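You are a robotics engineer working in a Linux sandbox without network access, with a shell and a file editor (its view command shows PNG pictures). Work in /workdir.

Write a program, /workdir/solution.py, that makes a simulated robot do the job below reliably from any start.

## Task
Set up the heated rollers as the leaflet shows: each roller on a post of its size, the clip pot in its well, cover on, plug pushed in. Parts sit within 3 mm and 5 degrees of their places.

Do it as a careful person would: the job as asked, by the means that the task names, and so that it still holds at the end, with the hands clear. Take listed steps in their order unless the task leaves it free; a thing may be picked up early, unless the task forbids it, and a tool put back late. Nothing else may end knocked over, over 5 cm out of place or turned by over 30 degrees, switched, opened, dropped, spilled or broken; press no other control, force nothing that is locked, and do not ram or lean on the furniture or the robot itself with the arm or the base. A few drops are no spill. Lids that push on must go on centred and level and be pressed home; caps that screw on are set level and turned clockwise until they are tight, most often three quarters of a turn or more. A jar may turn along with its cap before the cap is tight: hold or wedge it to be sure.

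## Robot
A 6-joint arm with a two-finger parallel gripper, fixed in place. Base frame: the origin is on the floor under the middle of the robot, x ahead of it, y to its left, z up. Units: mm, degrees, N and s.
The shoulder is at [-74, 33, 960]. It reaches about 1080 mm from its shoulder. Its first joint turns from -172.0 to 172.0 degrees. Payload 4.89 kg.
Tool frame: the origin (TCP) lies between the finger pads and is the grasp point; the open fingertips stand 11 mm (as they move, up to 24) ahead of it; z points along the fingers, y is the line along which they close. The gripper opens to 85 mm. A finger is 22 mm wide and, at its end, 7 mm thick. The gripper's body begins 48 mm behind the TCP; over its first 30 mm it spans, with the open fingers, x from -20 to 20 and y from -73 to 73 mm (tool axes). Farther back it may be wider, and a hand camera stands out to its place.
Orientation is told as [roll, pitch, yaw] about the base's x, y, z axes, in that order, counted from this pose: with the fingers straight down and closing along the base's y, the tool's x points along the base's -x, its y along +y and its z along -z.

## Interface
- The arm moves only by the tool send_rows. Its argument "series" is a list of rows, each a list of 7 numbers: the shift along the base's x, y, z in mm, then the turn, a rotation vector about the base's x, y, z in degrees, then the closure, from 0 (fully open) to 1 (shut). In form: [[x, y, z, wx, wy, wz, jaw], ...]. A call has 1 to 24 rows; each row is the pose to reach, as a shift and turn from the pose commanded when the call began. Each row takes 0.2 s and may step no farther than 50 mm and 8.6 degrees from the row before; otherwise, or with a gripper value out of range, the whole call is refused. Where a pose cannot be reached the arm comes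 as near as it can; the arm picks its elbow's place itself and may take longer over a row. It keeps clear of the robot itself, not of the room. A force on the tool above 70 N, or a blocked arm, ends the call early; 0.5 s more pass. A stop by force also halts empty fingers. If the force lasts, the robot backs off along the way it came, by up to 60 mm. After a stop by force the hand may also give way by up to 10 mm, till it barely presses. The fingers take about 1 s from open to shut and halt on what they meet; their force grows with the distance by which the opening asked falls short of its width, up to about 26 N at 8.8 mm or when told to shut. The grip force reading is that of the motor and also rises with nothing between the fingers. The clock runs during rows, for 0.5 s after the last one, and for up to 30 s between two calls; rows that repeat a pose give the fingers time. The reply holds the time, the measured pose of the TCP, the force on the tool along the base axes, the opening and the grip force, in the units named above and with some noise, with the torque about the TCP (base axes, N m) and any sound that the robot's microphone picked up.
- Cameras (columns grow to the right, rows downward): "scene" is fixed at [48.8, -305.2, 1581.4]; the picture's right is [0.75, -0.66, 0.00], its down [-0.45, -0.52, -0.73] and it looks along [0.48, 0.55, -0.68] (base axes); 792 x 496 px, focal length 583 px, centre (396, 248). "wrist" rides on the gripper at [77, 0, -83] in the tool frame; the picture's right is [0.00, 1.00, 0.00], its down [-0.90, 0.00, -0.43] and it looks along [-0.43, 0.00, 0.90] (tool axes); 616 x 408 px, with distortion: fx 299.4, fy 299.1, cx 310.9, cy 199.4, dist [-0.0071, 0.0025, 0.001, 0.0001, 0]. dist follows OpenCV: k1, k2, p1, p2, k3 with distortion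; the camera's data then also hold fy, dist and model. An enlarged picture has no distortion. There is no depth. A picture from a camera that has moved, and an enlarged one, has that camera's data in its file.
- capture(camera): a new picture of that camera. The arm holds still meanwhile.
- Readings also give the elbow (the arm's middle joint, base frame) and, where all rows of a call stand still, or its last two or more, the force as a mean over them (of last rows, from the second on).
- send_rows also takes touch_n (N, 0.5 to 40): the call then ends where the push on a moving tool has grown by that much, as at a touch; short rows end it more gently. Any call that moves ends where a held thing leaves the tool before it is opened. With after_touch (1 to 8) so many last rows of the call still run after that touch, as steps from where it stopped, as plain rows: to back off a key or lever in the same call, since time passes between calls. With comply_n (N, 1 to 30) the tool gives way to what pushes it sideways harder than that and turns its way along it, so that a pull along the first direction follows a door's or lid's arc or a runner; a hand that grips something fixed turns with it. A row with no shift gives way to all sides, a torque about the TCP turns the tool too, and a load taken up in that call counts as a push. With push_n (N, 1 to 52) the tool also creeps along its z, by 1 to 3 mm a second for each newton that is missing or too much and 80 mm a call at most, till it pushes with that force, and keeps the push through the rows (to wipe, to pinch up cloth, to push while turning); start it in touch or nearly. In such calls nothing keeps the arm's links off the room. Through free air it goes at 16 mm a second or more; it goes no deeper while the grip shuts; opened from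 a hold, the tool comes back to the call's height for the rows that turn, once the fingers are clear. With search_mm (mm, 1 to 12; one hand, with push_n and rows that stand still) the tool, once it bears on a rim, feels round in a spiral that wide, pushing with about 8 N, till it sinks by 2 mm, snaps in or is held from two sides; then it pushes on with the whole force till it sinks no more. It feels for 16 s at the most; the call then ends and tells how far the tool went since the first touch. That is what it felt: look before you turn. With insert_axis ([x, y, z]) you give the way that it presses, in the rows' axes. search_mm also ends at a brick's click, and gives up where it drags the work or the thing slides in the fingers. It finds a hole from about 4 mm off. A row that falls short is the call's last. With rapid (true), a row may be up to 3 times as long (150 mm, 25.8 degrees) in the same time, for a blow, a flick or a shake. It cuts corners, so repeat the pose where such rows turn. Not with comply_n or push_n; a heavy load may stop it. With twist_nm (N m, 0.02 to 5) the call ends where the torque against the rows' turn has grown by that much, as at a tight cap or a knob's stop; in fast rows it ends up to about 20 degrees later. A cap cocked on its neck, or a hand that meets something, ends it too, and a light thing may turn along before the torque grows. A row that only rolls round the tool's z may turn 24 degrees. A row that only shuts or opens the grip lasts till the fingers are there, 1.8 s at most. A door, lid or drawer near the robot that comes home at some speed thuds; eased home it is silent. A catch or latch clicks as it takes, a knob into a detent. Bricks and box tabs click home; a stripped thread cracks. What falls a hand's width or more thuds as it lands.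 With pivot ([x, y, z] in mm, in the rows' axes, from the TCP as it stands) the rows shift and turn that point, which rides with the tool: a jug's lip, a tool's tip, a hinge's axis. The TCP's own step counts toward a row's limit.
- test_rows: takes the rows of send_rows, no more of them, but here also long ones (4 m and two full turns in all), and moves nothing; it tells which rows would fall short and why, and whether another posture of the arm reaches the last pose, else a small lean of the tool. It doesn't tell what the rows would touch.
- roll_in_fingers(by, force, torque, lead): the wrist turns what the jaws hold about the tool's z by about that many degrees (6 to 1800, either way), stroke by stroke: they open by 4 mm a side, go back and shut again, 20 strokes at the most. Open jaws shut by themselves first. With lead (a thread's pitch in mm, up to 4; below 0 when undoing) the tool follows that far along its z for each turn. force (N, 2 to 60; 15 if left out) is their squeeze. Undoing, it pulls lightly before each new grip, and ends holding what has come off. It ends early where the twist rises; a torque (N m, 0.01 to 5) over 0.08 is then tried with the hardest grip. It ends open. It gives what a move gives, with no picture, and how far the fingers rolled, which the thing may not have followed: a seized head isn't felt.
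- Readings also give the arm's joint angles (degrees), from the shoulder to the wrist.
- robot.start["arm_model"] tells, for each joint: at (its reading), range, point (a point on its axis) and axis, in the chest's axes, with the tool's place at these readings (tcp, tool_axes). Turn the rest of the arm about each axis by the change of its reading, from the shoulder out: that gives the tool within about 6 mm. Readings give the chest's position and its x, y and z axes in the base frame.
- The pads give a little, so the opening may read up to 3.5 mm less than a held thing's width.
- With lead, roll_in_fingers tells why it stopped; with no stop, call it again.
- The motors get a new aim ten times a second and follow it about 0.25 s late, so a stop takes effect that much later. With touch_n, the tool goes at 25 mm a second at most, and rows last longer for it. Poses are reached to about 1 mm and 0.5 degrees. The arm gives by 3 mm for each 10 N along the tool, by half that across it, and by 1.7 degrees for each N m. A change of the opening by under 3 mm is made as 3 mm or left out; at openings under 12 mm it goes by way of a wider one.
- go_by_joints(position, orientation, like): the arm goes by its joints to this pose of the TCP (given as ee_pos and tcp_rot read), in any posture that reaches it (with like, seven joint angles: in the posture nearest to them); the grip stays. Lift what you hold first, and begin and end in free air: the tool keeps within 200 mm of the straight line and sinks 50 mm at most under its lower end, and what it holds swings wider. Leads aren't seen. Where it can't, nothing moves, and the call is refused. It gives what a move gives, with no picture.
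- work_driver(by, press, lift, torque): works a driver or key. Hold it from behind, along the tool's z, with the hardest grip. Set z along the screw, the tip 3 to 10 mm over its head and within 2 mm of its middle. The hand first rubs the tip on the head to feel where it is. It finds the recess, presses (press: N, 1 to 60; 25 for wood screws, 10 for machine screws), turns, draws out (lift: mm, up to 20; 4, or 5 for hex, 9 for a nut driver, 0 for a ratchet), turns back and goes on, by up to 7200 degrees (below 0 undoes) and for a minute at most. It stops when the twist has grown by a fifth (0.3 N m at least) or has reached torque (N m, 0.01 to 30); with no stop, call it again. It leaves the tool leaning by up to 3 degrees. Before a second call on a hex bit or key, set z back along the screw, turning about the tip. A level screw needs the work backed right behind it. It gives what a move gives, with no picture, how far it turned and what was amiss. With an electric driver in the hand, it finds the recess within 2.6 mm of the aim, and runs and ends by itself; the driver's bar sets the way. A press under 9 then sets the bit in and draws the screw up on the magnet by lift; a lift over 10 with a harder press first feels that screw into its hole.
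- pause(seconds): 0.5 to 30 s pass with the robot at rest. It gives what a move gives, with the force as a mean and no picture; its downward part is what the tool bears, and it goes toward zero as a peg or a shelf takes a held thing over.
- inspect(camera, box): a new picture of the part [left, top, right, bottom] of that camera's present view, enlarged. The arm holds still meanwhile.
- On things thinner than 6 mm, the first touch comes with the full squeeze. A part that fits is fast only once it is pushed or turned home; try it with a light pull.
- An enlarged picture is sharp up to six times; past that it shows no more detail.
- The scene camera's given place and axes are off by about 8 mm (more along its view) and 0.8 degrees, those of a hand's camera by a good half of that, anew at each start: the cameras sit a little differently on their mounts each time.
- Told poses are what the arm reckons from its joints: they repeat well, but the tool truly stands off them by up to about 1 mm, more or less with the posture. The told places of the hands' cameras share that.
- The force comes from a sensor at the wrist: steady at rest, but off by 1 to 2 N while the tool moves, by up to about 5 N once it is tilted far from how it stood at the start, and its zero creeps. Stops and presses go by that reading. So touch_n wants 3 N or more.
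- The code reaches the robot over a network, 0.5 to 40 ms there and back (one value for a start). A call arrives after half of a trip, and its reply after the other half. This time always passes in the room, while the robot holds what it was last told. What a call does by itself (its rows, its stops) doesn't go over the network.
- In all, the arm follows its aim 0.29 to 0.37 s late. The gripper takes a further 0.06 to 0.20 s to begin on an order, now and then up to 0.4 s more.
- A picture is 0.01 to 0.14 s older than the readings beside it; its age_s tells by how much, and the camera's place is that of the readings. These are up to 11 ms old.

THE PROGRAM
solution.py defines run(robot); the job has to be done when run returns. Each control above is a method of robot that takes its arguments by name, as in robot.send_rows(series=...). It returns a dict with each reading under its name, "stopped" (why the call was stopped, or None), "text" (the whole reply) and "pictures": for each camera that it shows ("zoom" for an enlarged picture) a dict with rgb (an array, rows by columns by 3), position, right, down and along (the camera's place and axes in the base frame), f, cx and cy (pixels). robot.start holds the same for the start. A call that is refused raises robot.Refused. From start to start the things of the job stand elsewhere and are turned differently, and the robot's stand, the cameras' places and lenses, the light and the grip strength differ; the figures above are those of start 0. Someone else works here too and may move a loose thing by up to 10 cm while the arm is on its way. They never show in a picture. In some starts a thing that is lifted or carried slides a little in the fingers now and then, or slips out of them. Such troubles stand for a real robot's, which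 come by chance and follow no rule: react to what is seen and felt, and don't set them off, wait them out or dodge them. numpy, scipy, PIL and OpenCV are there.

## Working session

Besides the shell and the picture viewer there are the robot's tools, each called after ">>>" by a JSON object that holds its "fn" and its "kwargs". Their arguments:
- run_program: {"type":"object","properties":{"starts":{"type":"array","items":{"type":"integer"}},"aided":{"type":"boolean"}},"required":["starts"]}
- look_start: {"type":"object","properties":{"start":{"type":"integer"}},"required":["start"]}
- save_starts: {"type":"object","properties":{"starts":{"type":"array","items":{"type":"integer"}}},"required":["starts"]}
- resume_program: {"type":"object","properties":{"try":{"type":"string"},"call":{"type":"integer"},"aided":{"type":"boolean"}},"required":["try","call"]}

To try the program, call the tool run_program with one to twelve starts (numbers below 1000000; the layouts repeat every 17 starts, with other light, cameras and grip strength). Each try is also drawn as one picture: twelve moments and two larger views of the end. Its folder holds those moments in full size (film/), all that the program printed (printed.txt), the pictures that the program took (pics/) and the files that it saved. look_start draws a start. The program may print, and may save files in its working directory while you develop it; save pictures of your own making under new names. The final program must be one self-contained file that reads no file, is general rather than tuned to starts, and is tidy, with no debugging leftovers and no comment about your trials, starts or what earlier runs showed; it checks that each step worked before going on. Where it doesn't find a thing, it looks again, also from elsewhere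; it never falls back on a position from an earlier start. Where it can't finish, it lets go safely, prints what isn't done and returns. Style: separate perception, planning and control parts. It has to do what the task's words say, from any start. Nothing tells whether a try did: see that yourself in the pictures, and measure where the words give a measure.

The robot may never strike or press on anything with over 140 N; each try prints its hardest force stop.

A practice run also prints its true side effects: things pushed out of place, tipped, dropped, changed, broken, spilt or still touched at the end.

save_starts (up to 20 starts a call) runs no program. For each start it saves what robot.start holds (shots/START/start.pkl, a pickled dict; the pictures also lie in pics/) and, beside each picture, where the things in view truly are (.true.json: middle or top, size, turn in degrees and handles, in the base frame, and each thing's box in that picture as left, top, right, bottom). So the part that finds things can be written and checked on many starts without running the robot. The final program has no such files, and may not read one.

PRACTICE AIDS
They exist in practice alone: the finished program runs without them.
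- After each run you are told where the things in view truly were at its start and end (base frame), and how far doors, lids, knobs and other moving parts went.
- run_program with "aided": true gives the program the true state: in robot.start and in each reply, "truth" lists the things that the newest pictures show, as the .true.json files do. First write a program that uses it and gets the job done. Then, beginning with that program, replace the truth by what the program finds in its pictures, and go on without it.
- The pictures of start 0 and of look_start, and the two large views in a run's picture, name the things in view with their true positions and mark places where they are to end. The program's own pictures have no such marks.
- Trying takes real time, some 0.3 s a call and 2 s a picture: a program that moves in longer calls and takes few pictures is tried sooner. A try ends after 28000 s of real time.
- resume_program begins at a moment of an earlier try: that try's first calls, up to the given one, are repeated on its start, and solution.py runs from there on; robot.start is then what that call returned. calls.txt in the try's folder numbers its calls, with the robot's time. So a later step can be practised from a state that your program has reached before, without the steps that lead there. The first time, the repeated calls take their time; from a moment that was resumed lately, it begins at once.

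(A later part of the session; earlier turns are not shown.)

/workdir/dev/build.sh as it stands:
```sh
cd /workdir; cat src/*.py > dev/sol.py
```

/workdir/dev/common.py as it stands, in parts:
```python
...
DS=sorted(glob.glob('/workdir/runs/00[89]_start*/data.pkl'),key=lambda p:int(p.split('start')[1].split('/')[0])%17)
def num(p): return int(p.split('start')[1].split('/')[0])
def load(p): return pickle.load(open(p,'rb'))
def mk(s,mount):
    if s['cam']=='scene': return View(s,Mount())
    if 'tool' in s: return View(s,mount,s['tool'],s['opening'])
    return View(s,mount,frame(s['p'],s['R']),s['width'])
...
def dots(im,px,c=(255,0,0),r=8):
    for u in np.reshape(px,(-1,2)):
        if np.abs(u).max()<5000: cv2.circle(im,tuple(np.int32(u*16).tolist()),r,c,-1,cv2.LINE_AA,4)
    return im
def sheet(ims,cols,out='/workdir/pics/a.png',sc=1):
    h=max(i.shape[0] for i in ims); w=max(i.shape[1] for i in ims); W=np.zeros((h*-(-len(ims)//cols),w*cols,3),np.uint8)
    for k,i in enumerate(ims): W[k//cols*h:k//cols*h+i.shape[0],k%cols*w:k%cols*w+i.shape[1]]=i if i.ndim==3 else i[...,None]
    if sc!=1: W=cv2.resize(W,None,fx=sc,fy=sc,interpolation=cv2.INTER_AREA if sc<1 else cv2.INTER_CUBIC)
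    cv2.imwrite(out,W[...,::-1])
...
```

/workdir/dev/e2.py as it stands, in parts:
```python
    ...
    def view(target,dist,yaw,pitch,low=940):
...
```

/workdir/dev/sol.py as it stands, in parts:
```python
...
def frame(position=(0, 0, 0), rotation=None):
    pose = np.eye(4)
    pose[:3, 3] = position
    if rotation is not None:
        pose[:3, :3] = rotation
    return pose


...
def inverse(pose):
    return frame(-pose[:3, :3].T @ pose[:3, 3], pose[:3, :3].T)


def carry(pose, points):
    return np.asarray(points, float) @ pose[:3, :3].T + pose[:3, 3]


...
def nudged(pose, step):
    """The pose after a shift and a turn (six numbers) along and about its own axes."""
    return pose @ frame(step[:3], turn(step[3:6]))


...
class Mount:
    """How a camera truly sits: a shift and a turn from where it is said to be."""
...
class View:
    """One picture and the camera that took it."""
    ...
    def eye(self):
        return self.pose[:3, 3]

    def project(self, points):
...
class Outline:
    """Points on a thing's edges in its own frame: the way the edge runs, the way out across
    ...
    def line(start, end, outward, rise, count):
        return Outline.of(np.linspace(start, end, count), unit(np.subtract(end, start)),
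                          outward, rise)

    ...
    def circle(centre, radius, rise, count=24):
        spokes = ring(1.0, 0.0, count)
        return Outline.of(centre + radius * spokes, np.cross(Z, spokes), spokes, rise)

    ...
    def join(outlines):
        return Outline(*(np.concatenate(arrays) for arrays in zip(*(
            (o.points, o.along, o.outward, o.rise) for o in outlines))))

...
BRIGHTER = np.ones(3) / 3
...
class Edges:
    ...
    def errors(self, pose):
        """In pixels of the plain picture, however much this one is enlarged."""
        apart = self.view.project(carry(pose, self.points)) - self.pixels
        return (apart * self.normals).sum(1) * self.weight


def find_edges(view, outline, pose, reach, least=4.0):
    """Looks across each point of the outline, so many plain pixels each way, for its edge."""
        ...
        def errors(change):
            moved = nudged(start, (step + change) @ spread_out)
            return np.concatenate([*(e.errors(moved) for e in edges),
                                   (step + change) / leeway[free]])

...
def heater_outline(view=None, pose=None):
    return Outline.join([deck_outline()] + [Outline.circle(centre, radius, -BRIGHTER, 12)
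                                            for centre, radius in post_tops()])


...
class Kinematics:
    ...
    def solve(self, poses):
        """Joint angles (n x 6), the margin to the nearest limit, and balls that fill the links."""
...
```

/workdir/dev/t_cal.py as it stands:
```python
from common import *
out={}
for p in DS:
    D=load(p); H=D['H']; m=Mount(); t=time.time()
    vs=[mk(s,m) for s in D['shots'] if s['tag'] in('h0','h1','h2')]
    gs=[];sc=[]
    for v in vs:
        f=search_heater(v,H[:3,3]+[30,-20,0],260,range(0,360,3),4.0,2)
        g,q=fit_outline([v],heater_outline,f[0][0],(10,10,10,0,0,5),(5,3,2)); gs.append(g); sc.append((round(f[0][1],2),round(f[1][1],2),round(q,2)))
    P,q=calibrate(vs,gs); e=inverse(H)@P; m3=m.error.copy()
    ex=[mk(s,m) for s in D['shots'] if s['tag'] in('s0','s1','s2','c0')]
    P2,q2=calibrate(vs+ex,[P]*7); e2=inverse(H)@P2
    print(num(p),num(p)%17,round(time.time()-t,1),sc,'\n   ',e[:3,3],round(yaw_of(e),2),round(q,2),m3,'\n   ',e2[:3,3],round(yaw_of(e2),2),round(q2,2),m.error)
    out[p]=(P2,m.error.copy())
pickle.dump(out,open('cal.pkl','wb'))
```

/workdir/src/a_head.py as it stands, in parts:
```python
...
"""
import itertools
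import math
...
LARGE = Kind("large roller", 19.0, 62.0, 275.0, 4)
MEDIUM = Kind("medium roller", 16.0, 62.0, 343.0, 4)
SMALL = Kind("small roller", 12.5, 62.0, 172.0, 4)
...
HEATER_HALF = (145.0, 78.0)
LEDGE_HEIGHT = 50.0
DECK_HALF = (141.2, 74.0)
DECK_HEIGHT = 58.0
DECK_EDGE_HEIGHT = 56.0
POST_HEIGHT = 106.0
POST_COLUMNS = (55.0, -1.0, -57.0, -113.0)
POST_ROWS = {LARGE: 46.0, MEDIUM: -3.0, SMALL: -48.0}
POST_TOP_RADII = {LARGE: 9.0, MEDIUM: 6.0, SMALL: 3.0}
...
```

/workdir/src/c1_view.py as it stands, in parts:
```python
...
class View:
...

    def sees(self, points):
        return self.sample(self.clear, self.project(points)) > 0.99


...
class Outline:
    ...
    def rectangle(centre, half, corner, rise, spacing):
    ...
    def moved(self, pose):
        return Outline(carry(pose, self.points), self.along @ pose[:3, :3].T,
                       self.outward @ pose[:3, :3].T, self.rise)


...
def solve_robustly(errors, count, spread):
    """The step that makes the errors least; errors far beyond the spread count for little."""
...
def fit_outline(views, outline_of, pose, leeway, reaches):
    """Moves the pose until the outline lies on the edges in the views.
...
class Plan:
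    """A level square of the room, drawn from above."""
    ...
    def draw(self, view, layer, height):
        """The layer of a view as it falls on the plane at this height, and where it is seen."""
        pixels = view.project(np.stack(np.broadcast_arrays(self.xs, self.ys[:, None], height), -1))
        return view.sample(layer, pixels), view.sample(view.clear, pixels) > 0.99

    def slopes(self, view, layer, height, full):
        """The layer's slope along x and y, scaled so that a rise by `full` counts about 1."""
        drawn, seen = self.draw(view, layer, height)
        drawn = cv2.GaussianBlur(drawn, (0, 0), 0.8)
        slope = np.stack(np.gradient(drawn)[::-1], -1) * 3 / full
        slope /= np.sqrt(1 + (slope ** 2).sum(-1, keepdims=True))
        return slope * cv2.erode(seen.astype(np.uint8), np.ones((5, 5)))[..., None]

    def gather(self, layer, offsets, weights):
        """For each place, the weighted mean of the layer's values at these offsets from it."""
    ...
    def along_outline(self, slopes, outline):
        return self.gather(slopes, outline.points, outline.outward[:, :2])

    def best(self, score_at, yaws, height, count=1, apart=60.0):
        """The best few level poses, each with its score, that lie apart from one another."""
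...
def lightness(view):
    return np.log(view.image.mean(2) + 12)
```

View /workdir/pics/a.png

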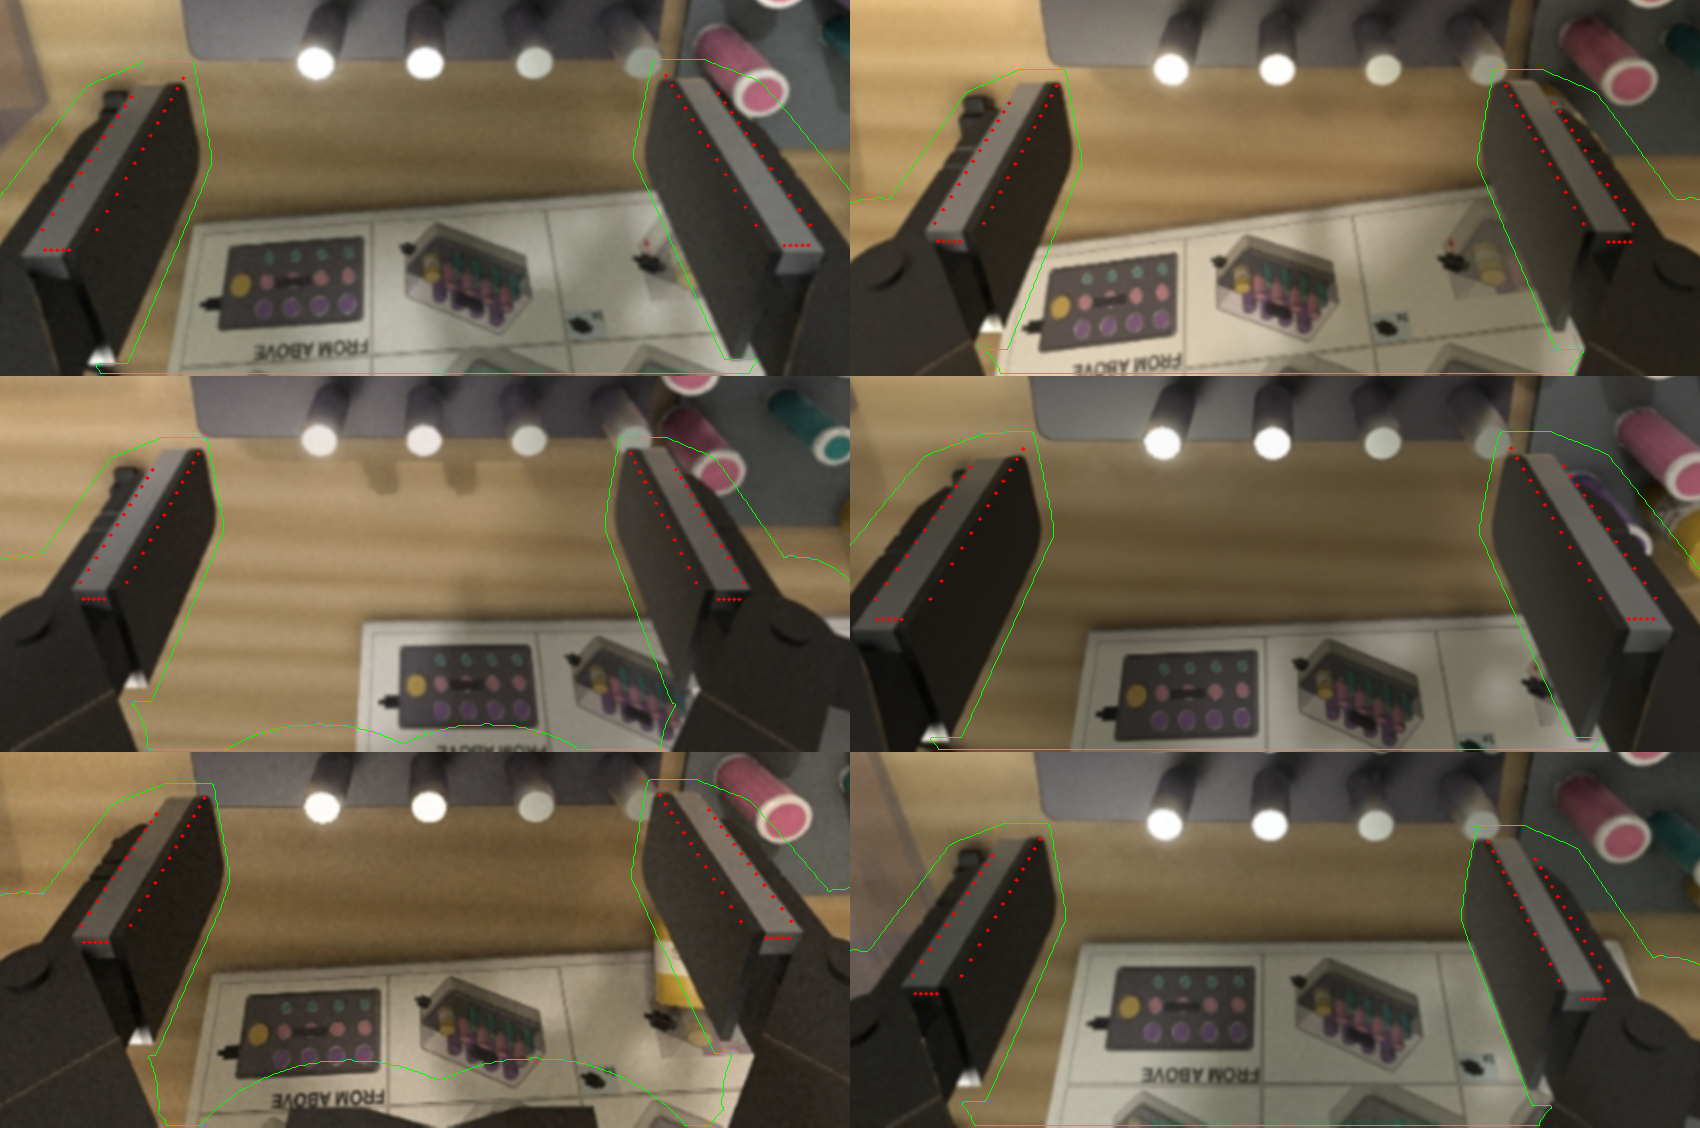

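```bash
cd /workdir/dev && cat > t_fin2.py <<'E'
from common import *
from scipy.optimize import least_squares
C=pickle.load(open('cal.pkl','rb'))
def pads(p):
    yi,ys,yo,zt,xb=p; o=[]
    for s in (1,-1):
        o+=[Outline.line((-9,s*yi,zt),(7,s*yi,zt),Z,BRIGHTER,8),Outline.line((-xb,s*yi,zt-3),(-xb,s*yi,zt-25),-X,BRIGHTER,8),
            Outline.line((11,s*ys,zt-3),(11,s*ys,zt-34),-s*Y,-BRIGHTER,8),Outline.line((11,s*yo,zt-10),(11,s*yo,zt-34),s*Y,-BRIGHTER,8)]
    return Outline.join(o)
data=[]
for p in DS:
    D=load(p); m=Mount(); m.error=C[p][1].copy(); P=C[p][0].copy()
    vs=[mk(s,m) for s in D['shots'] if s['tag'] in('h0','h1','h2','s0','s1','s2','c0')]
    E=[find_edges(v,heater_outline(),P,1.5) for v in vs]; P[2,3]=740
    def err(x):
        m.error=x[3:]; Q=nudged(P,(x[0],x[1],0,0,0,x[2])); return np.concatenate([e.errors(Q) for e in E])
    s=least_squares(err,np.r_[0,0,0,m.error],loss='cauchy',f_scale=.4); err(s.x)
    fv=[View(s,m) for s in D['shots'] if s['tag'] in('h0','h1','h2')]; T=[s['tool'] for s in D['shots'][:3]]
    q=np.array([42.5,43.5,50,11,11.])
    for reach in (4,2,1.5):
        o=pads(q); E2=[find_edges(v,o,t,reach) for v,t in zip(fv,T)]
        idx=[[np.flatnonzero((o.points==pt).all(1))[0] for pt in e.points] for e in E2]
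        def err2(x):
            o=pads([42.5,*x]); return np.concatenate([((e.view.project(carry(t,o.points[i]))-e.pixels)*e.normals).sum(1) for e,t,i in zip(E2,T,idx)])
        s=least_squares(err2,q[1:],loss='soft_l1',f_scale=1.5); q[1:]=s.x
    print(num(p),q,np.median(abs(s.fun)).round(2),len(s.fun),m.error); data.append(q)
print(np.mean(data,0),np.std(data,0))
E
python3 t_fin2.py
```

```text
34 [42.5  44.1  49.39 10.22 10.32] 0.75 157 [ 0.03 -1.99  6.29 -0.57  0.03  0.32]
35 [42.5  44.05 49.36 10.8  10.2 ] 0.87 155 [-0.83 -2.8  -4.25  0.18 -0.21  0.15]
36 [42.5  44.89 50.09 10.83  9.48] 0.47 173 [ 2.01 -3.2  -7.11 -0.32 -0.3   0.13]
37 [42.5  44.35 49.92 10.7   9.84] 0.86 146 [ 1.4  -0.81  7.93 -0.18 -0.24  0.22]
21 [42.5  44.61 49.74 10.69 10.05] 0.63 183 [-1.27  4.33 -1.15 -0.07 -0.23  0.34]
39 [42.5  43.81 49.79  9.87  9.85] 0.98 124 [ 2.34 -3.53 -4.73  0.24 -0.22 -0.27]
40 [42.5  43.46 50.41 11.14  9.26] 0.62 97 [-0.79  1.69  4.05  0.39  0.22  0.01]
41 [42.5  43.74 48.97 10.57 11.24] 0.79 152 [-3.2   0.67 -4.33 -0.56 -0.05 -0.22]
42 [42.5  44.57 50.03 10.53  9.15] 0.76 128 [-2.95 -1.07 -3.29 -0.05 -0.01  0.31]
43 [42.5  44.28 49.47 10.6  10.37] 0.52 184 [-1.89  0.59 -3.45  0.21 -0.31  0.06]
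44 [42.5  43.69 50.87 12.27 12.05] 0.83 108 [-1.24 -2.4   9.68  0.17  0.26 -0.07]
45 [42.5  44.9  50.23 10.68  9.1 ] 0.65 185 [ 2.35 -6.09 -6.38 -0.25 -0.11  0.19]
29 [42.5  44.28 49.4  10.06 10.45] 0.67 184 [-2.63 -0.95  3.01 -0.01 -0.09  0.66]
31 [42.5  44.12 49.2  11.89 10.7 ] 0.64 166 [-2.39 -7.69  5.23 -0.37  0.13  0.14]
50 [42.5  44.45 49.58 10.36 10.33] 0.87 184 [-0.95  0.75  1.82 -0.1   0.37  0.17]
[42.5  44.22 49.76 10.75 10.16] [0.   0.42 0.49 0.61 0.77]
```

```bash
cd /workdir/dev && cat > t_fin3.py <<'E'
from common import *
from scipy.optimize import least_squares
C=pickle.load(open('cal.pkl','rb'))
def pads(p):
    yi,ys,yo,zt,xb,sl=p; o=[]
    for s in (1,-1):
        o+=[Outline.line((-9,s*yi,zt),(7,s*yi,zt),Z,BRIGHTER,8),Outline.line((-xb,s*yi,zt-3),(-xb,s*(yi+22*sl),zt-25),-X,BRIGHTER,8),
            Outline.line((11,s*ys,zt-3),(11,s*(ys+31*sl),zt-34),-s*Y,-BRIGHTER,8),Outline.line((11,s*(yo+7*sl),zt-10),(11,s*(yo+31*sl),zt-34),s*Y,-BRIGHTER,8)]
    return Outline.join(o)
def heat(g):
    a,b,zd,zp,x0,dx,y0,y1,y2=g
    return Outline.join([Outline.join([Outline.line((s*a,-62,zd),(s*a,62,zd),s*X,BRIGHTER,16) for s in(1,-1)]+[Outline.line((-129,s*b,zd),(129,s*b,zd),s*Y,BRIGHTER,32) for s in(1,-1)])]+
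      [Outline.circle(np.array([x0-dx*i,y,zp]),r,-BRIGHTER,12) for y,r in((y0,9),(y1,6),(y2,3)) for i in range(4)])
sets=[]
for p in DS:
    D=load(p); m=Mount(); m.error=C[p][1].copy(); P=C[p][0].copy()
    sh=[s for s in D['shots'] if s['tag'] in('h0','h1','h2','s0','s1','s2','c0')]
    sets.append(dict(m=m,P=P,vs=[mk(s,m) for s in sh],fv=[View(s,m) for s in sh[:3]],T=[s['tool'] for s in sh[:3]]))
q=np.array([42.5,44.2,49.7,10.7,10.2,0, 141.2,74,56,106,55,56,46,-3,-48])
def idx(o,e): return np.array([np.flatnonzero((o.points==pt).all(1))[0] for pt in e.points],int)
for it,reach in enumerate((4,2,1.5,1.5)):
    o=pads(q[:6]); h=heat(q[6:]); HH=np.zeros((len(q),)*2); bb=np.zeros(len(q)); keep=[]
    for S in sets:
        E=[find_edges(v,h,S['P'],1.5) for v in S['vs']]; F=[find_edges(v,o,t,reach) for v,t in zip(S['fv'],S['T'])]
        S['P'][2,3]=740; ie=[idx(h,e) for e in E]; jf=[idx(o,e) for e in F]; m0=S['m'].error.copy()
        def err(x,S=S,E=E,F=F,ie=ie,jf=jf,m0=m0):
            S['m'].error=m0+x[3:9]; Q=nudged(S['P'],(x[0],x[1],0,0,0,x[2])); g=q+x[9:]; o=pads(g[:6]); h=heat(g[6:])
            return np.concatenate([((e.view.project(carry(Q,h.points[i]))-e.pixels)*e.normals).sum(1) for e,i in zip(E,ie)]+[((e.view.project(carry(t,o.points[i]))-e.pixels)*e.normals).sum(1) for e,t,i in zip(F,S['T'],jf)])
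        n=9+len(q); r=err(np.zeros(n)); J=np.stack([err(1e-3*a)-r for a in np.eye(n)],1)/1e-3; S['m'].error=m0
        keep.append((r,J,sum(map(len,jf))))
    xs=[np.zeros(n) for _ in sets]
    for k in range(12):
        HH=np.eye(len(q))*1e-3; bb=np.zeros(len(q)); parts=[]
        for (r,J,_),x in zip(keep,xs):
            w=1/(1+((r+J@x)/(max(.3,3/(k+1))))**2); A=(J.T*w)@J; b=-(J.T*w)@r; Ai=np.linalg.inv(A[:9,:9])
            HH+=A[9:,9:]-A[9:,:9]@Ai@A[:9,9:]; bb+=b[9:]-A[9:,:9]@Ai@b[:9]; parts.append((Ai,A,b))
        HH[9,9]+=1e6
        dg=np.linalg.solve(HH,bb); xs=[np.r_[Ai@(b[:9]-A[:9,9:]@dg),dg] for Ai,A,b in parts]
    q=q+dg
    for S,x in zip(sets,xs): S['m'].error=S['m'].error+x[3:9]; S['P']=nudged(S['P'],(x[0],x[1],0,0,0,x[2]))
    print(q,[(np.median(abs((r+J@x)[:-nf])).round(2).item(),np.median(abs((r+J@x)[-nf:])).round(2).item(),nf) for (r,J,nf),x in zip(keep,xs)])
print(np.array([S['m'].error for S in sets])); print(np.mean([S['m'].error for S in sets],0))
E
python3 t_fin3.py
```

```text
[ 43.61  44.1   49.21  13.06  12.96  -0.   141.94  74.41  53.57 106.    55.28  55.98  46.18  -2.75 -47.71] [(0.28, 0.3, 189), (0.28, 0.3, 188), (0.27, 0.37, 189), (0.24, 0.41, 184), (0.22, 0.27, 186), (0.3, 0.95, 186), (0.27, 0.94, 181), (0.26, 0.94, 188), (0.38, 0.73, 186), (0.28, 0.28, 187), (0.24, 0.98, 160), (0.37, 0.67, 163), (0.26, 0.59, 187), (0.25, 0.6, 188), (0.23, 0.32, 186)]
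[ 43.11  44.17  49.28  12.05  11.84  -0.   142.14  74.63  52.56 106.    55.35  55.99  46.12  -2.8  -47.76] [(0.29, 0.38, 178), (0.29, 0.33, 174), (0.28, 0.31, 177), (0.26, 0.43, 178), (0.23, 0.27, 175), (0.31, 0.41, 152), (0.28, 0.7, 147), (0.27, 0.79, 178), (0.37, 0.66, 167), (0.28, 0.29, 176), (0.26, 0.8, 176), (0.38, 0.55, 178), (0.25, 0.54, 172), (0.25, 0.55, 175), (0.24, 0.31, 178)]
[ 43.06  44.16  49.26  11.92  11.73   0.   142.14  74.63  52.45 106.    55.35  55.99  46.11  -2.82 -47.78] [(0.28, 0.35, 172), (0.28, 0.33, 179), (0.29, 0.34, 168), (0.25, 0.3, 171), (0.23, 0.24, 173), (0.3, 0.23, 125), (0.28, 0.69, 146), (0.29, 0.46, 152), (0.38, 0.46, 163), (0.29, 0.29, 178), (0.26, 0.61, 156), (0.39, 0.56, 184), (0.25, 0.51, 174), (0.24, 0.59, 174), (0.24, 0.29, 176)]
[ 43.02  44.17  49.27  11.82  11.64   0.   142.14  74.63  52.47 106.    55.35  55.99  46.11  -2.81 -47.78] [(0.3, 0.34, 170), (0.28, 0.33, 179), (0.29, 0.33, 169), (0.25, 0.3, 173), (0.23, 0.24, 171), (0.3, 0.25, 126), (0.28, 0.77, 147), (0.28, 0.38, 149), (0.37, 0.43, 163), (0.29, 0.27, 179), (0.27, 0.61, 154), (0.38, 0.56, 184), (0.25, 0.54, 178), (0.25, 0.6, 173), (0.23, 0.28, 174)]
[[ 0.72 -1.38  6.68 -0.47 -0.09  0.32]
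 [-0.24 -2.56 -4.07  0.22 -0.3   0.15]
 [ 2.21 -1.55 -6.91 -0.06 -0.34  0.13]
 [ 1.94 -0.48  8.07 -0.13 -0.33  0.21]
 [-1.4   5.27 -0.88  0.08 -0.23  0.34]
 [ 3.3  -3.47 -4.46  0.25 -0.36 -0.29]
 [ 0.35  2.31  4.48  0.5   0.05  0.  ]
 [-2.51  0.23 -4.1  -0.63 -0.15 -0.23]
 [-3.41  0.83 -3.12  0.29 -0.01  0.39]
 [-2.03  0.58 -3.31  0.2  -0.31  0.06]
 [ 0.32 -1.91 10.32  0.25  0.01 -0.13]
 [ 2.69 -4.48 -6.04  0.05 -0.19  0.25]
 [-2.45 -0.9   3.25 -0.01 -0.13  0.66]
 [-1.97 -7.6   5.23 -0.34  0.06  0.14]
 [-0.43  0.89  2.09 -0.07  0.29  0.16]]
[-0.19 -0.95  0.48  0.01 -0.14  0.14]
```

```bash
cd /workdir/dev && python3 - <<'E'
s=open('t_fin3.py').read()
s=s.replace("def heat(g):","def heat(g,eye):").replace("a,b,zd,zp,x0,dx,y0,y1,y2=g","a,b,zd,zp,x0,dx,y0,y1,y2,zl=g; zx=lambda s: zl if s*eye[0]>141 else zd; zy=lambda s: zl if s*eye[1]>74 else zd")
s=s.replace("(s*a,-62,zd),(s*a,62,zd)","(s*a,-62,zx(s)),(s*a,62,zx(s))").replace("(-129,s*b,zd),(129,s*b,zd)","(-129,s*b,zy(s)),(129,s*b,zy(s))")
s=s.replace("46,-3,-48])","46,-3,-48,50])").replace("h=heat(q[6:]); HH","HH").replace("[42.5,44.2,49.7,10.7,10.2,0,","[42.8,44.2,49.3,11.5,11.3,0,")
s=s.replace("E=[find_edges(v,h,S['P'],1.5) for v in S['vs']]","ey=[carry(inverse(S['P']),v.eye) for v in S['vs']]; hs=[heat(q[6:],e) for e in ey]; E=[find_edges(v,h,S['P'],1.5) for v,h in zip(S['vs'],hs)]")
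s=s.replace("ie=[idx(h,e) for e in E]","ie=[idx(h,e) for e,h in zip(E,hs)]").replace("; h=heat(g[6:])","").replace("h.points[i]))-e.pixels)*e.normals).sum(1) for e,i in zip(E,ie)]","heat(g[6:],y).points[i]))-e.pixels)*e.normals).sum(1) for e,i,y in zip(E,ie,ey)]")
s=s.replace("(4,2,1.5,1.5)","(4,3,1.5)")
open('t_fin3.py','w').write(s)
E
python3 t_fin3.py
```

```text
[ 43.8   44.07  49.17  13.52  13.42  -0.   141.24  74.    55.24 106.    55.22  55.98  46.25  -2.69 -47.64  48.47] [(0.27, 0.32, 186), (0.25, 0.33, 186), (0.24, 0.32, 189), (0.23, 0.45, 176), (0.21, 0.31, 186), (0.26, 1.03, 190), (0.25, 1.18, 178), (0.24, 0.96, 188), (0.36, 0.68, 176), (0.26, 0.29, 187), (0.26, 0.9, 151), (0.34, 0.6, 162), (0.23, 0.67, 179), (0.21, 0.6, 188), (0.22, 0.35, 187)]
[ 43.09  44.09  49.19  11.97  11.91  -0.   141.26  74.    55.19 106.    55.21  55.98  46.25  -2.67 -47.63  48.46] [(0.27, 0.31, 175), (0.25, 0.31, 174), (0.26, 0.33, 176), (0.24, 0.33, 177), (0.23, 0.3, 177), (0.27, 1.0, 175), (0.27, 0.89, 173), (0.24, 0.98, 178), (0.35, 0.69, 170), (0.25, 0.25, 175), (0.27, 0.78, 182), (0.35, 0.57, 177), (0.25, 0.56, 176), (0.21, 0.61, 180), (0.21, 0.32, 176)]
[ 43.08  44.08  49.18  11.92  11.89  -0.   141.26  74.    55.2  106.    55.22  55.98  46.26  -2.67 -47.64  48.46] [(0.27, 0.32, 171), (0.25, 0.33, 178), (0.26, 0.3, 168), (0.23, 0.33, 172), (0.23, 0.28, 174), (0.27, 0.23, 123), (0.27, 0.61, 143), (0.24, 0.4, 148), (0.36, 0.4, 160), (0.25, 0.3, 180), (0.27, 0.61, 156), (0.36, 0.57, 182), (0.24, 0.54, 169), (0.2, 0.59, 172), (0.22, 0.29, 177)]
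[[ 0.66 -1.17  6.68 -0.43 -0.06  0.33]
 [-0.31 -2.32 -4.09  0.27 -0.28  0.15]
 [ 2.18 -1.35 -6.9  -0.03 -0.33  0.14]
 [ 1.91 -0.31  8.11 -0.1  -0.31  0.21]
 [-1.41  5.39 -0.81  0.1  -0.22  0.35]
 [ 3.27 -3.15 -4.56  0.31 -0.35 -0.27]
 [ 0.33  2.48  4.53  0.52  0.07  0.01]
 [-2.57  0.45 -4.09 -0.59 -0.13 -0.25]
 [-3.52  1.04 -3.17  0.32  0.04  0.39]
 [-2.05  0.76 -3.25  0.24 -0.29  0.07]
 [ 0.33 -1.73 10.36  0.27  0.02 -0.11]
 [ 2.59 -4.35 -6.12  0.05 -0.15  0.22]
 [-2.51 -0.65  3.22  0.04 -0.11  0.65]
 [-2.   -7.38  5.27 -0.31  0.07  0.14]
 [-0.49  1.12  2.06 -0.03  0.31  0.16]]
[-0.24 -0.74  0.48  0.04 -0.11  0.15]
```

```bash
cd /workdir/dev && cat >> t_fin3.py <<'E'
ims=[]
for k in (0,5,6,7,10,11):
    S=sets[k]; v=S['fv'][1]; im=cv2.resize(u8(v),None,fx=4,fy=4,interpolation=cv2.INTER_CUBIC); im=(255*(im/255)**0.6).astype(np.uint8)
    dots(im,v.project(carry(S['T'][1],pads(q[:6]).points))*4+1.5,r=20); ims.append(np.hstack([im[980:1560,440:900],im[980:1560,1560:2020]]))
sheet(ims,2)
E
python3 t_fin3.py >/dev/null
```

```text
(no output)
```

View /workdir/pics/a.png

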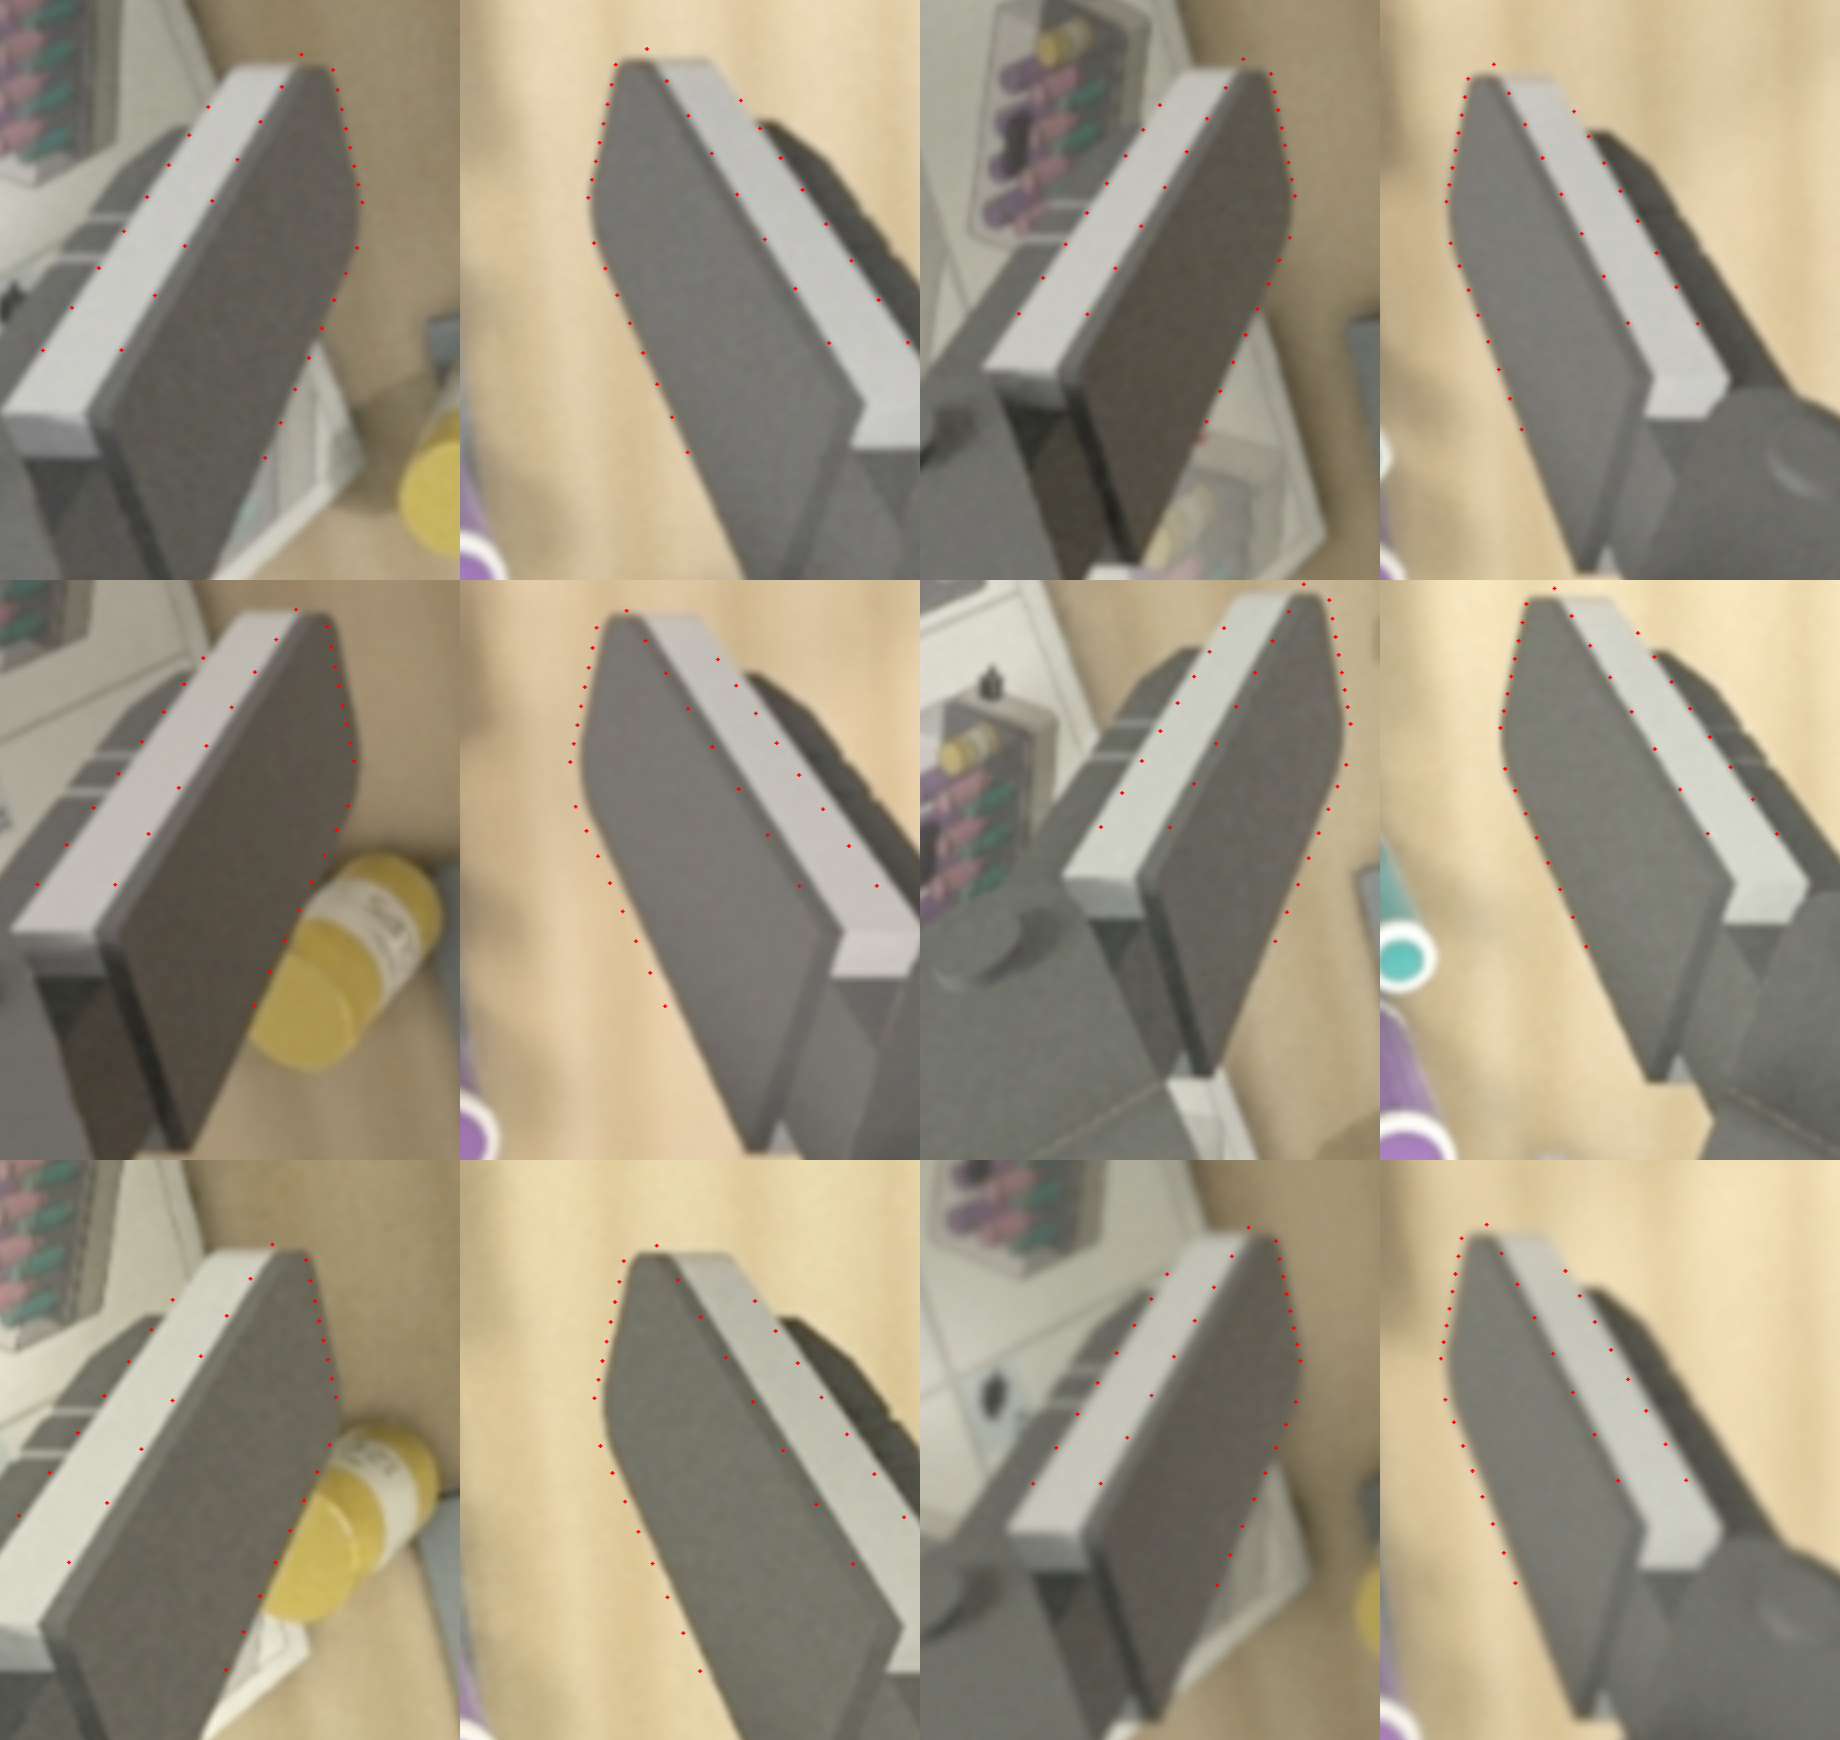

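```bash
cd /workdir/dev && python3 - <<'E'
s=open('t_fin3.py').read()
s=s[:s.index('ims=[]')]
s=s.replace("x[9:]","x[11:]").replace("carry(t,o.points[i])","carry(t,o.points[i]+[x[9]+S['o'][0],x[10]+S['o'][1],0])").replace("n=9+len","n=11+len").replace(":9,",":11,").replace(",:9]",",:11]").replace("9:,","11:,").replace(",9:]",",11:]").replace("b[9:]","b[11:]").replace("b[:9]","b[:11]")
s=s.replace("dict(m=m,","dict(o=np.zeros(3),m=m,").replace("find_edges(v,o,t,reach)","find_edges(v,o,t@frame(S['o']),reach)").replace("S['m'].error=S['m'].error+x[3:9];","S['o'][:2]+=x[9:11]; S['m'].error=S['m'].error+x[3:9];")
s=s.replace("A=(J.T*w)@J; b=-(J.T*w)@r;","A=(J.T*w)@J; b=-(J.T*w)@r; A[9,9]+=20;").replace("56,106,","56,107,").replace("(4,3,1.5)","(4,3,2,1.5)")
s+="print(np.array([S['o'][:2] for S in sets]).T)\n"
open('t_fin3.py','w').write(s)
E
python3 t_fin3.py | tail -20
```

```text
[ 43.2   44.09  49.18  11.13  12.12  -0.   141.2   73.96  56.33 107.    55.22  55.98  46.25  -2.66 -47.63  49.27] [(0.25, 0.3, 178), (0.26, 0.37, 180), (0.23, 0.33, 181), (0.22, 0.41, 182), (0.21, 0.27, 179), (0.25, 0.2, 137), (0.23, 0.48, 150), (0.24, 0.83, 182), (0.34, 0.64, 173), (0.24, 0.27, 181), (0.26, 0.68, 173), (0.34, 0.6, 185), (0.24, 0.62, 177), (0.2, 0.61, 184), (0.21, 0.24, 182)]
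[ 43.09  44.1   49.19  10.88  11.88  -0.   141.19  73.96  56.34 107.    55.22  55.98  46.26  -2.67 -47.62  49.27] [(0.25, 0.28, 167), (0.26, 0.35, 178), (0.23, 0.26, 165), (0.22, 0.35, 170), (0.2, 0.23, 172), (0.25, 0.22, 124), (0.24, 0.42, 139), (0.24, 0.33, 144), (0.34, 0.5, 162), (0.24, 0.31, 180), (0.26, 0.53, 152), (0.35, 0.58, 182), (0.23, 0.54, 170), (0.2, 0.59, 171), (0.21, 0.24, 174)]
[[ 0.21 -0.84  5.75 -0.43  0.01  0.33]
 [-0.7  -1.64 -4.91  0.31 -0.22  0.15]
 [ 2.15 -1.6  -7.84 -0.12 -0.31  0.12]
 [ 1.51  0.19  7.2  -0.08 -0.25  0.22]
 [-1.11  5.53 -1.8   0.06 -0.25  0.34]
 [ 2.47 -2.66 -5.41  0.33 -0.24 -0.27]
 [-0.8   2.88  3.5   0.53  0.22  0.03]
 [-3.09  1.3  -4.97 -0.52 -0.05 -0.22]
 [-2.69  0.98 -4.05  0.25 -0.05  0.36]
 [-1.74  1.62 -4.15  0.31 -0.32  0.06]
 [-1.15 -1.15  9.19  0.32  0.25 -0.07]
 [ 2.67 -4.21 -7.08  0.01 -0.14  0.21]
 [-2.55  0.06  2.34  0.1  -0.09  0.65]
 [-2.18 -6.54  4.37 -0.23  0.1   0.15]
 [-0.85  1.74  1.19  0.01  0.37  0.16]]
[-0.52 -0.29 -0.44  0.06 -0.06  0.15]
[[ 0.08 -0.24  0.52 -0.06  0.26 -0.15  0.07 -0.33  0.34 -0.3   0.01  0.24 -0.25 -0.34 -0.16]
 [-0.35 -0.29  0.02 -0.3   0.27 -0.66 -0.93 -0.43  0.7   0.27 -1.1   0.12 -0.   -0.14 -0.28]]
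```

```bash
cd /workdir && python3 - <<'E'
s=open('src/a_head.py').read()
s=s.replace("DECK_EDGE_HEIGHT = 56.0","DECK_EDGE_HEIGHT = 56.3").replace("POST_HEIGHT = 106.0","POST_HEIGHT = 107.0").replace("(55.0, -1.0, -57.0, -113.0)","(55.2, -0.8, -56.8, -112.8)").replace("{LARGE: 46.0, MEDIUM: -3.0, SMALL: -48.0}","{LARGE: 46.3, MEDIUM: -2.7, SMALL: -47.6}").replace("LEDGE_HEIGHT = 50.0","LEDGE_HEIGHT = 49.5")
open('src/a_head.py','w').write(s)
E
cat > src/c2_heater.py <<'E'


def post_tops():
    return [(np.array([x, y, POST_HEIGHT]), POST_TOP_RADII[kind])
            for kind, y in POST_ROWS.items() for x in POST_COLUMNS]


def deck_outline(spacing=8.0):
    return Outline.rectangle(Z * DECK_EDGE_HEIGHT, DECK_HALF, 12, BRIGHTER, spacing)


def heater_outline(view, pose):
    """The dark deck, down to the ledge on the sides that face the camera, and the post tops."""
    deck = deck_outline()
    facing = ((carry(inverse(pose), view.eye) - deck.points) * deck.outward).sum(1) > 0
    deck.points[facing, 2] = LEDGE_HEIGHT
    return Outline.join([deck] + [Outline.circle(centre, radius, -BRIGHTER, 12)
                                  for centre, radius in post_tops()])


def finger_outline(view, pose):
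    """The pads of the fully open fingers, in the tool's frame."""
    lines = []
    for side in (1, -1):
        lines += [Outline.line((-8, 43.1 * side, 10.9), (4, 43.1 * side, 10.9), Z, BRIGHTER, 12),
                  Outline.line((-12, 43.1 * side, 6), (-12, 43.1 * side, -14), -X, BRIGHTER, 8),
                  Outline.line((11, 44.1 * side, 8), (11, 44.1 * side, -23), -side * Y,
                               -BRIGHTER, 8),
                  Outline.line((11, 49.2 * side, 1), (11, 49.2 * side, -23), side * Y,
                               -BRIGHTER, 8)]
    return Outline.join(lines)


def search_heater(view, centre, half, yaws, step, count=1):
    """Likely poses of the heater: a dark deck with bright posts on it."""
    plan, light = Plan(centre, half, step), lightness(view)
    edge = plan.slopes(view, light, centre[2] + DECK_EDGE_HEIGHT, 0.4)
    tops = plan.draw(view, light, centre[2] + POST_HEIGHT - 4)[0]
    tops = cv2.GaussianBlur(tops, (0, 0), 3 / step) - cv2.GaussianBlur(tops, (0, 0), 14 / step)
    tops = np.tanh(tops / 0.2)[..., None]
    deck = deck_outline(20.0)
    posts = np.array([place for place, _ in post_tops()])

    def score_at(pose):
        return (0.65 * plan.along_outline(edge, deck.moved(pose))
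                + 0.35 * plan.gather(tops, carry(pose, posts), np.ones((len(posts), 1))))

    return plan.best(score_at, yaws, centre[2], count)


def fingers_in_camera(views):
    """Where the TCP lies in the camera's own frame, told by the open fingers; or None."""
    found = []
    for view in views:
        bare = view.unmasked()
        pose, share = fit_outline([bare], finger_outline, view.tool, (4, 4, 6, 0.4, 0.4, 0.4),
                                  (9, 6, 3, 2, 1.5))
        if share > 0.6:
            found.append(carry(inverse(view.pose), pose[:3, 3]))
    return np.median(found, 0) if found else None


def calibrate(views, guesses):
    """Finds the heater's pose and the hand camera's mount together, from several sides.

    The guesses are the heater's poses as each view alone shows it. The views leave open how
    far along the tool the camera sits; the fingers tell that.
    """
    mount, first = views[0].mount, views[0]
    leeway = np.array([50, 50, 50, 20, 6, 6, 6, 1, 1, 1])
    start, step = guesses[0], np.concatenate([np.zeros(4), mount.error])
    tcp = None

    def apply(values):
        mount.error = values[4:]
        return nudged(start, (*values[:3], 0, 0, values[3]))

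    def errors(change):
        pose = apply(step + change)
        known = (step + change) / leeway
        if tcp is not None:
            known[2] = 30 * carry(inverse(first.tool) @ first.pose, tcp)[2]
        return np.concatenate([*(e.errors(pose) for e in edges), known])

    for stage, reach in enumerate((2.0, 3.0, 2.0, 2.0, 1.5)):
        if stage == 3:
            tcp = fingers_in_camera(views)
        edges = [find_edges(view, heater_outline(view, guess), guess, reach)
                 for view, guess in zip(views, guesses)]
        for spread in (5.0, 1.0, 0.3):
            step = step + solve_robustly(errors, len(step), spread)
        guesses = [apply(step)] * len(views)
    hits = sum((np.abs(e.errors(guesses[0])) < 0.8).sum() for e in edges)
    return guesses[0], hits / max(sum(e.sought for e in edges), 1)
E
python3 - <<'E'
s=open('/workdir/src/c1_view.py').read()
s=s.replace('''    def sees(self, points):''','''    def unmasked(self):
        """The same view with the fingers left in."""
        other = copy.copy(self)
        other.clear = np.ones_like(self.clear)
        return other

    def sees(self, points):''')
open('/workdir/src/c1_view.py','w').write(s)
s=open('/workdir/src/a_head.py').read()
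s=s.replace("import itertools","import copy\nimport itertools")
open('/workdir/src/a_head.py','w').write(s)
E
cd dev; python3 t_cal.py | awk 'NR%3!=1'
```

```text
    [ 0.01  0.25 -0.42] 0.18 0.86 [-0.38 -0.57  5.82 -0.37  0.1   0.18] 
    [-0.08  0.19 -0.08] 0.02 0.84 [ 0.21 -0.91  5.78 -0.44  0.01  0.33]
    [ 0.17 -0.13 -0.69] -0.33 0.85 [ 0.08 -1.8  -4.65  0.32 -0.35  0.47] 
    [ 0.14 -0.13 -0.34] 0.02 0.84 [-0.68 -1.67 -4.63  0.33 -0.23  0.15]
    [-0.37 -0.94  0.19] -0.01 0.88 [ 2.08 -1.48 -8.3  -0.1  -0.31  0.16] 
    [-0.39 -0.96  0.54] 0.04 0.85 [ 2.12 -1.72 -8.31 -0.17 -0.3   0.12]
    [0.33 0.28 0.23] 0.78 0.84 [-0.35  0.31  7.11 -0.08  0.06 -0.5 ] 
    [0.26 0.26 0.17] 0.01 0.83 [ 1.52  0.25  7.09 -0.08 -0.25  0.22]
    [-0.57 -0.03  0.08] 0.13 0.89 [-1.35  5.29 -1.98  0.02 -0.2   0.22] 
    [-0.58 -0.05  0.15] 0.02 0.87 [-1.08  5.35 -1.98  0.02 -0.25  0.34]
    [ 0.54  0.42 -0.39] -0.43 0.88 [ 3.38 -2.29 -5.44  0.41 -0.39  0.1 ] 
    [ 0.54  0.47 -0.06] -0.02 0.88 [ 2.57 -2.39 -5.42  0.37 -0.25 -0.27]
    [ 0.34 -0.63  0.25] -0.24 0.85 [0.13 3.12 3.62 0.56 0.08 0.21] 
    [ 0.39 -0.7  -0.11] 0.0 0.84 [-0.76  2.72  3.52  0.51  0.22  0.02]
    [ 0.88  0.73 -0.22] 0.13 0.81 [-3.53  2.16 -4.57 -0.36  0.01 -0.36] 
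    [ 0.79  0.65 -0.32] -0.02 0.82 [-3.05  1.56 -4.73 -0.46 -0.06 -0.22]
    [-0.23 -0.96 -0.85] -0.32 0.81 [-2.66  0.9  -4.28  0.28 -0.06  0.63] 
    [-0.35 -0.9   0.25] -0.0 0.79 [-2.67  0.56 -4.29  0.17 -0.05  0.34]
    [-0.58  0.11 -0.1 ] -0.23 0.84 [-1.31  1.77 -4.39  0.35 -0.39  0.3 ] 
    [-0.6   0.13  0.2 ] 0.04 0.84 [-1.7   1.99 -4.31  0.36 -0.33  0.06]
    [ 0.22 -0.13  0.53] -0.0 0.88 [-0.2  -1.14  9.2   0.29  0.11 -0.11] 
    [ 0.3  -0.21 -0.05] 0.01 0.83 [-1.2  -1.23  9.13  0.3   0.26 -0.07]
    [-1.02 -1.43 -0.93] 0.07 0.85 [ 2.07 -4.24 -7.34  0.07 -0.06  0.12] 
    [-1.18 -1.27  0.22] 0.03 0.78 [ 2.7  -4.35 -7.31 -0.02 -0.13  0.2 ]
    [-0.97  0.48  0.27] 0.47 0.84 [-3.38  0.02  2.53  0.07  0.04  0.28] 
    [-0.93  0.47 -0.15] 0.06 0.82 [-2.56  0.1   2.5   0.11 -0.09  0.65]
    [0.39 0.21 0.49] 0.33 0.85 [-3.01 -6.24  3.58 -0.22  0.23 -0.24] 
    [0.31 0.27 0.88] -0.08 0.82 [-2.17 -5.91  3.67 -0.17  0.11  0.14]
    [-0.07  0.14 -0.58] -0.43 0.88 [-0.1   1.85  1.25  0.05  0.23  0.57] 
    [-0.13  0.14 -0.16] 0.0 0.86 [-0.84  1.84  1.27  0.03  0.36  0.16]
```

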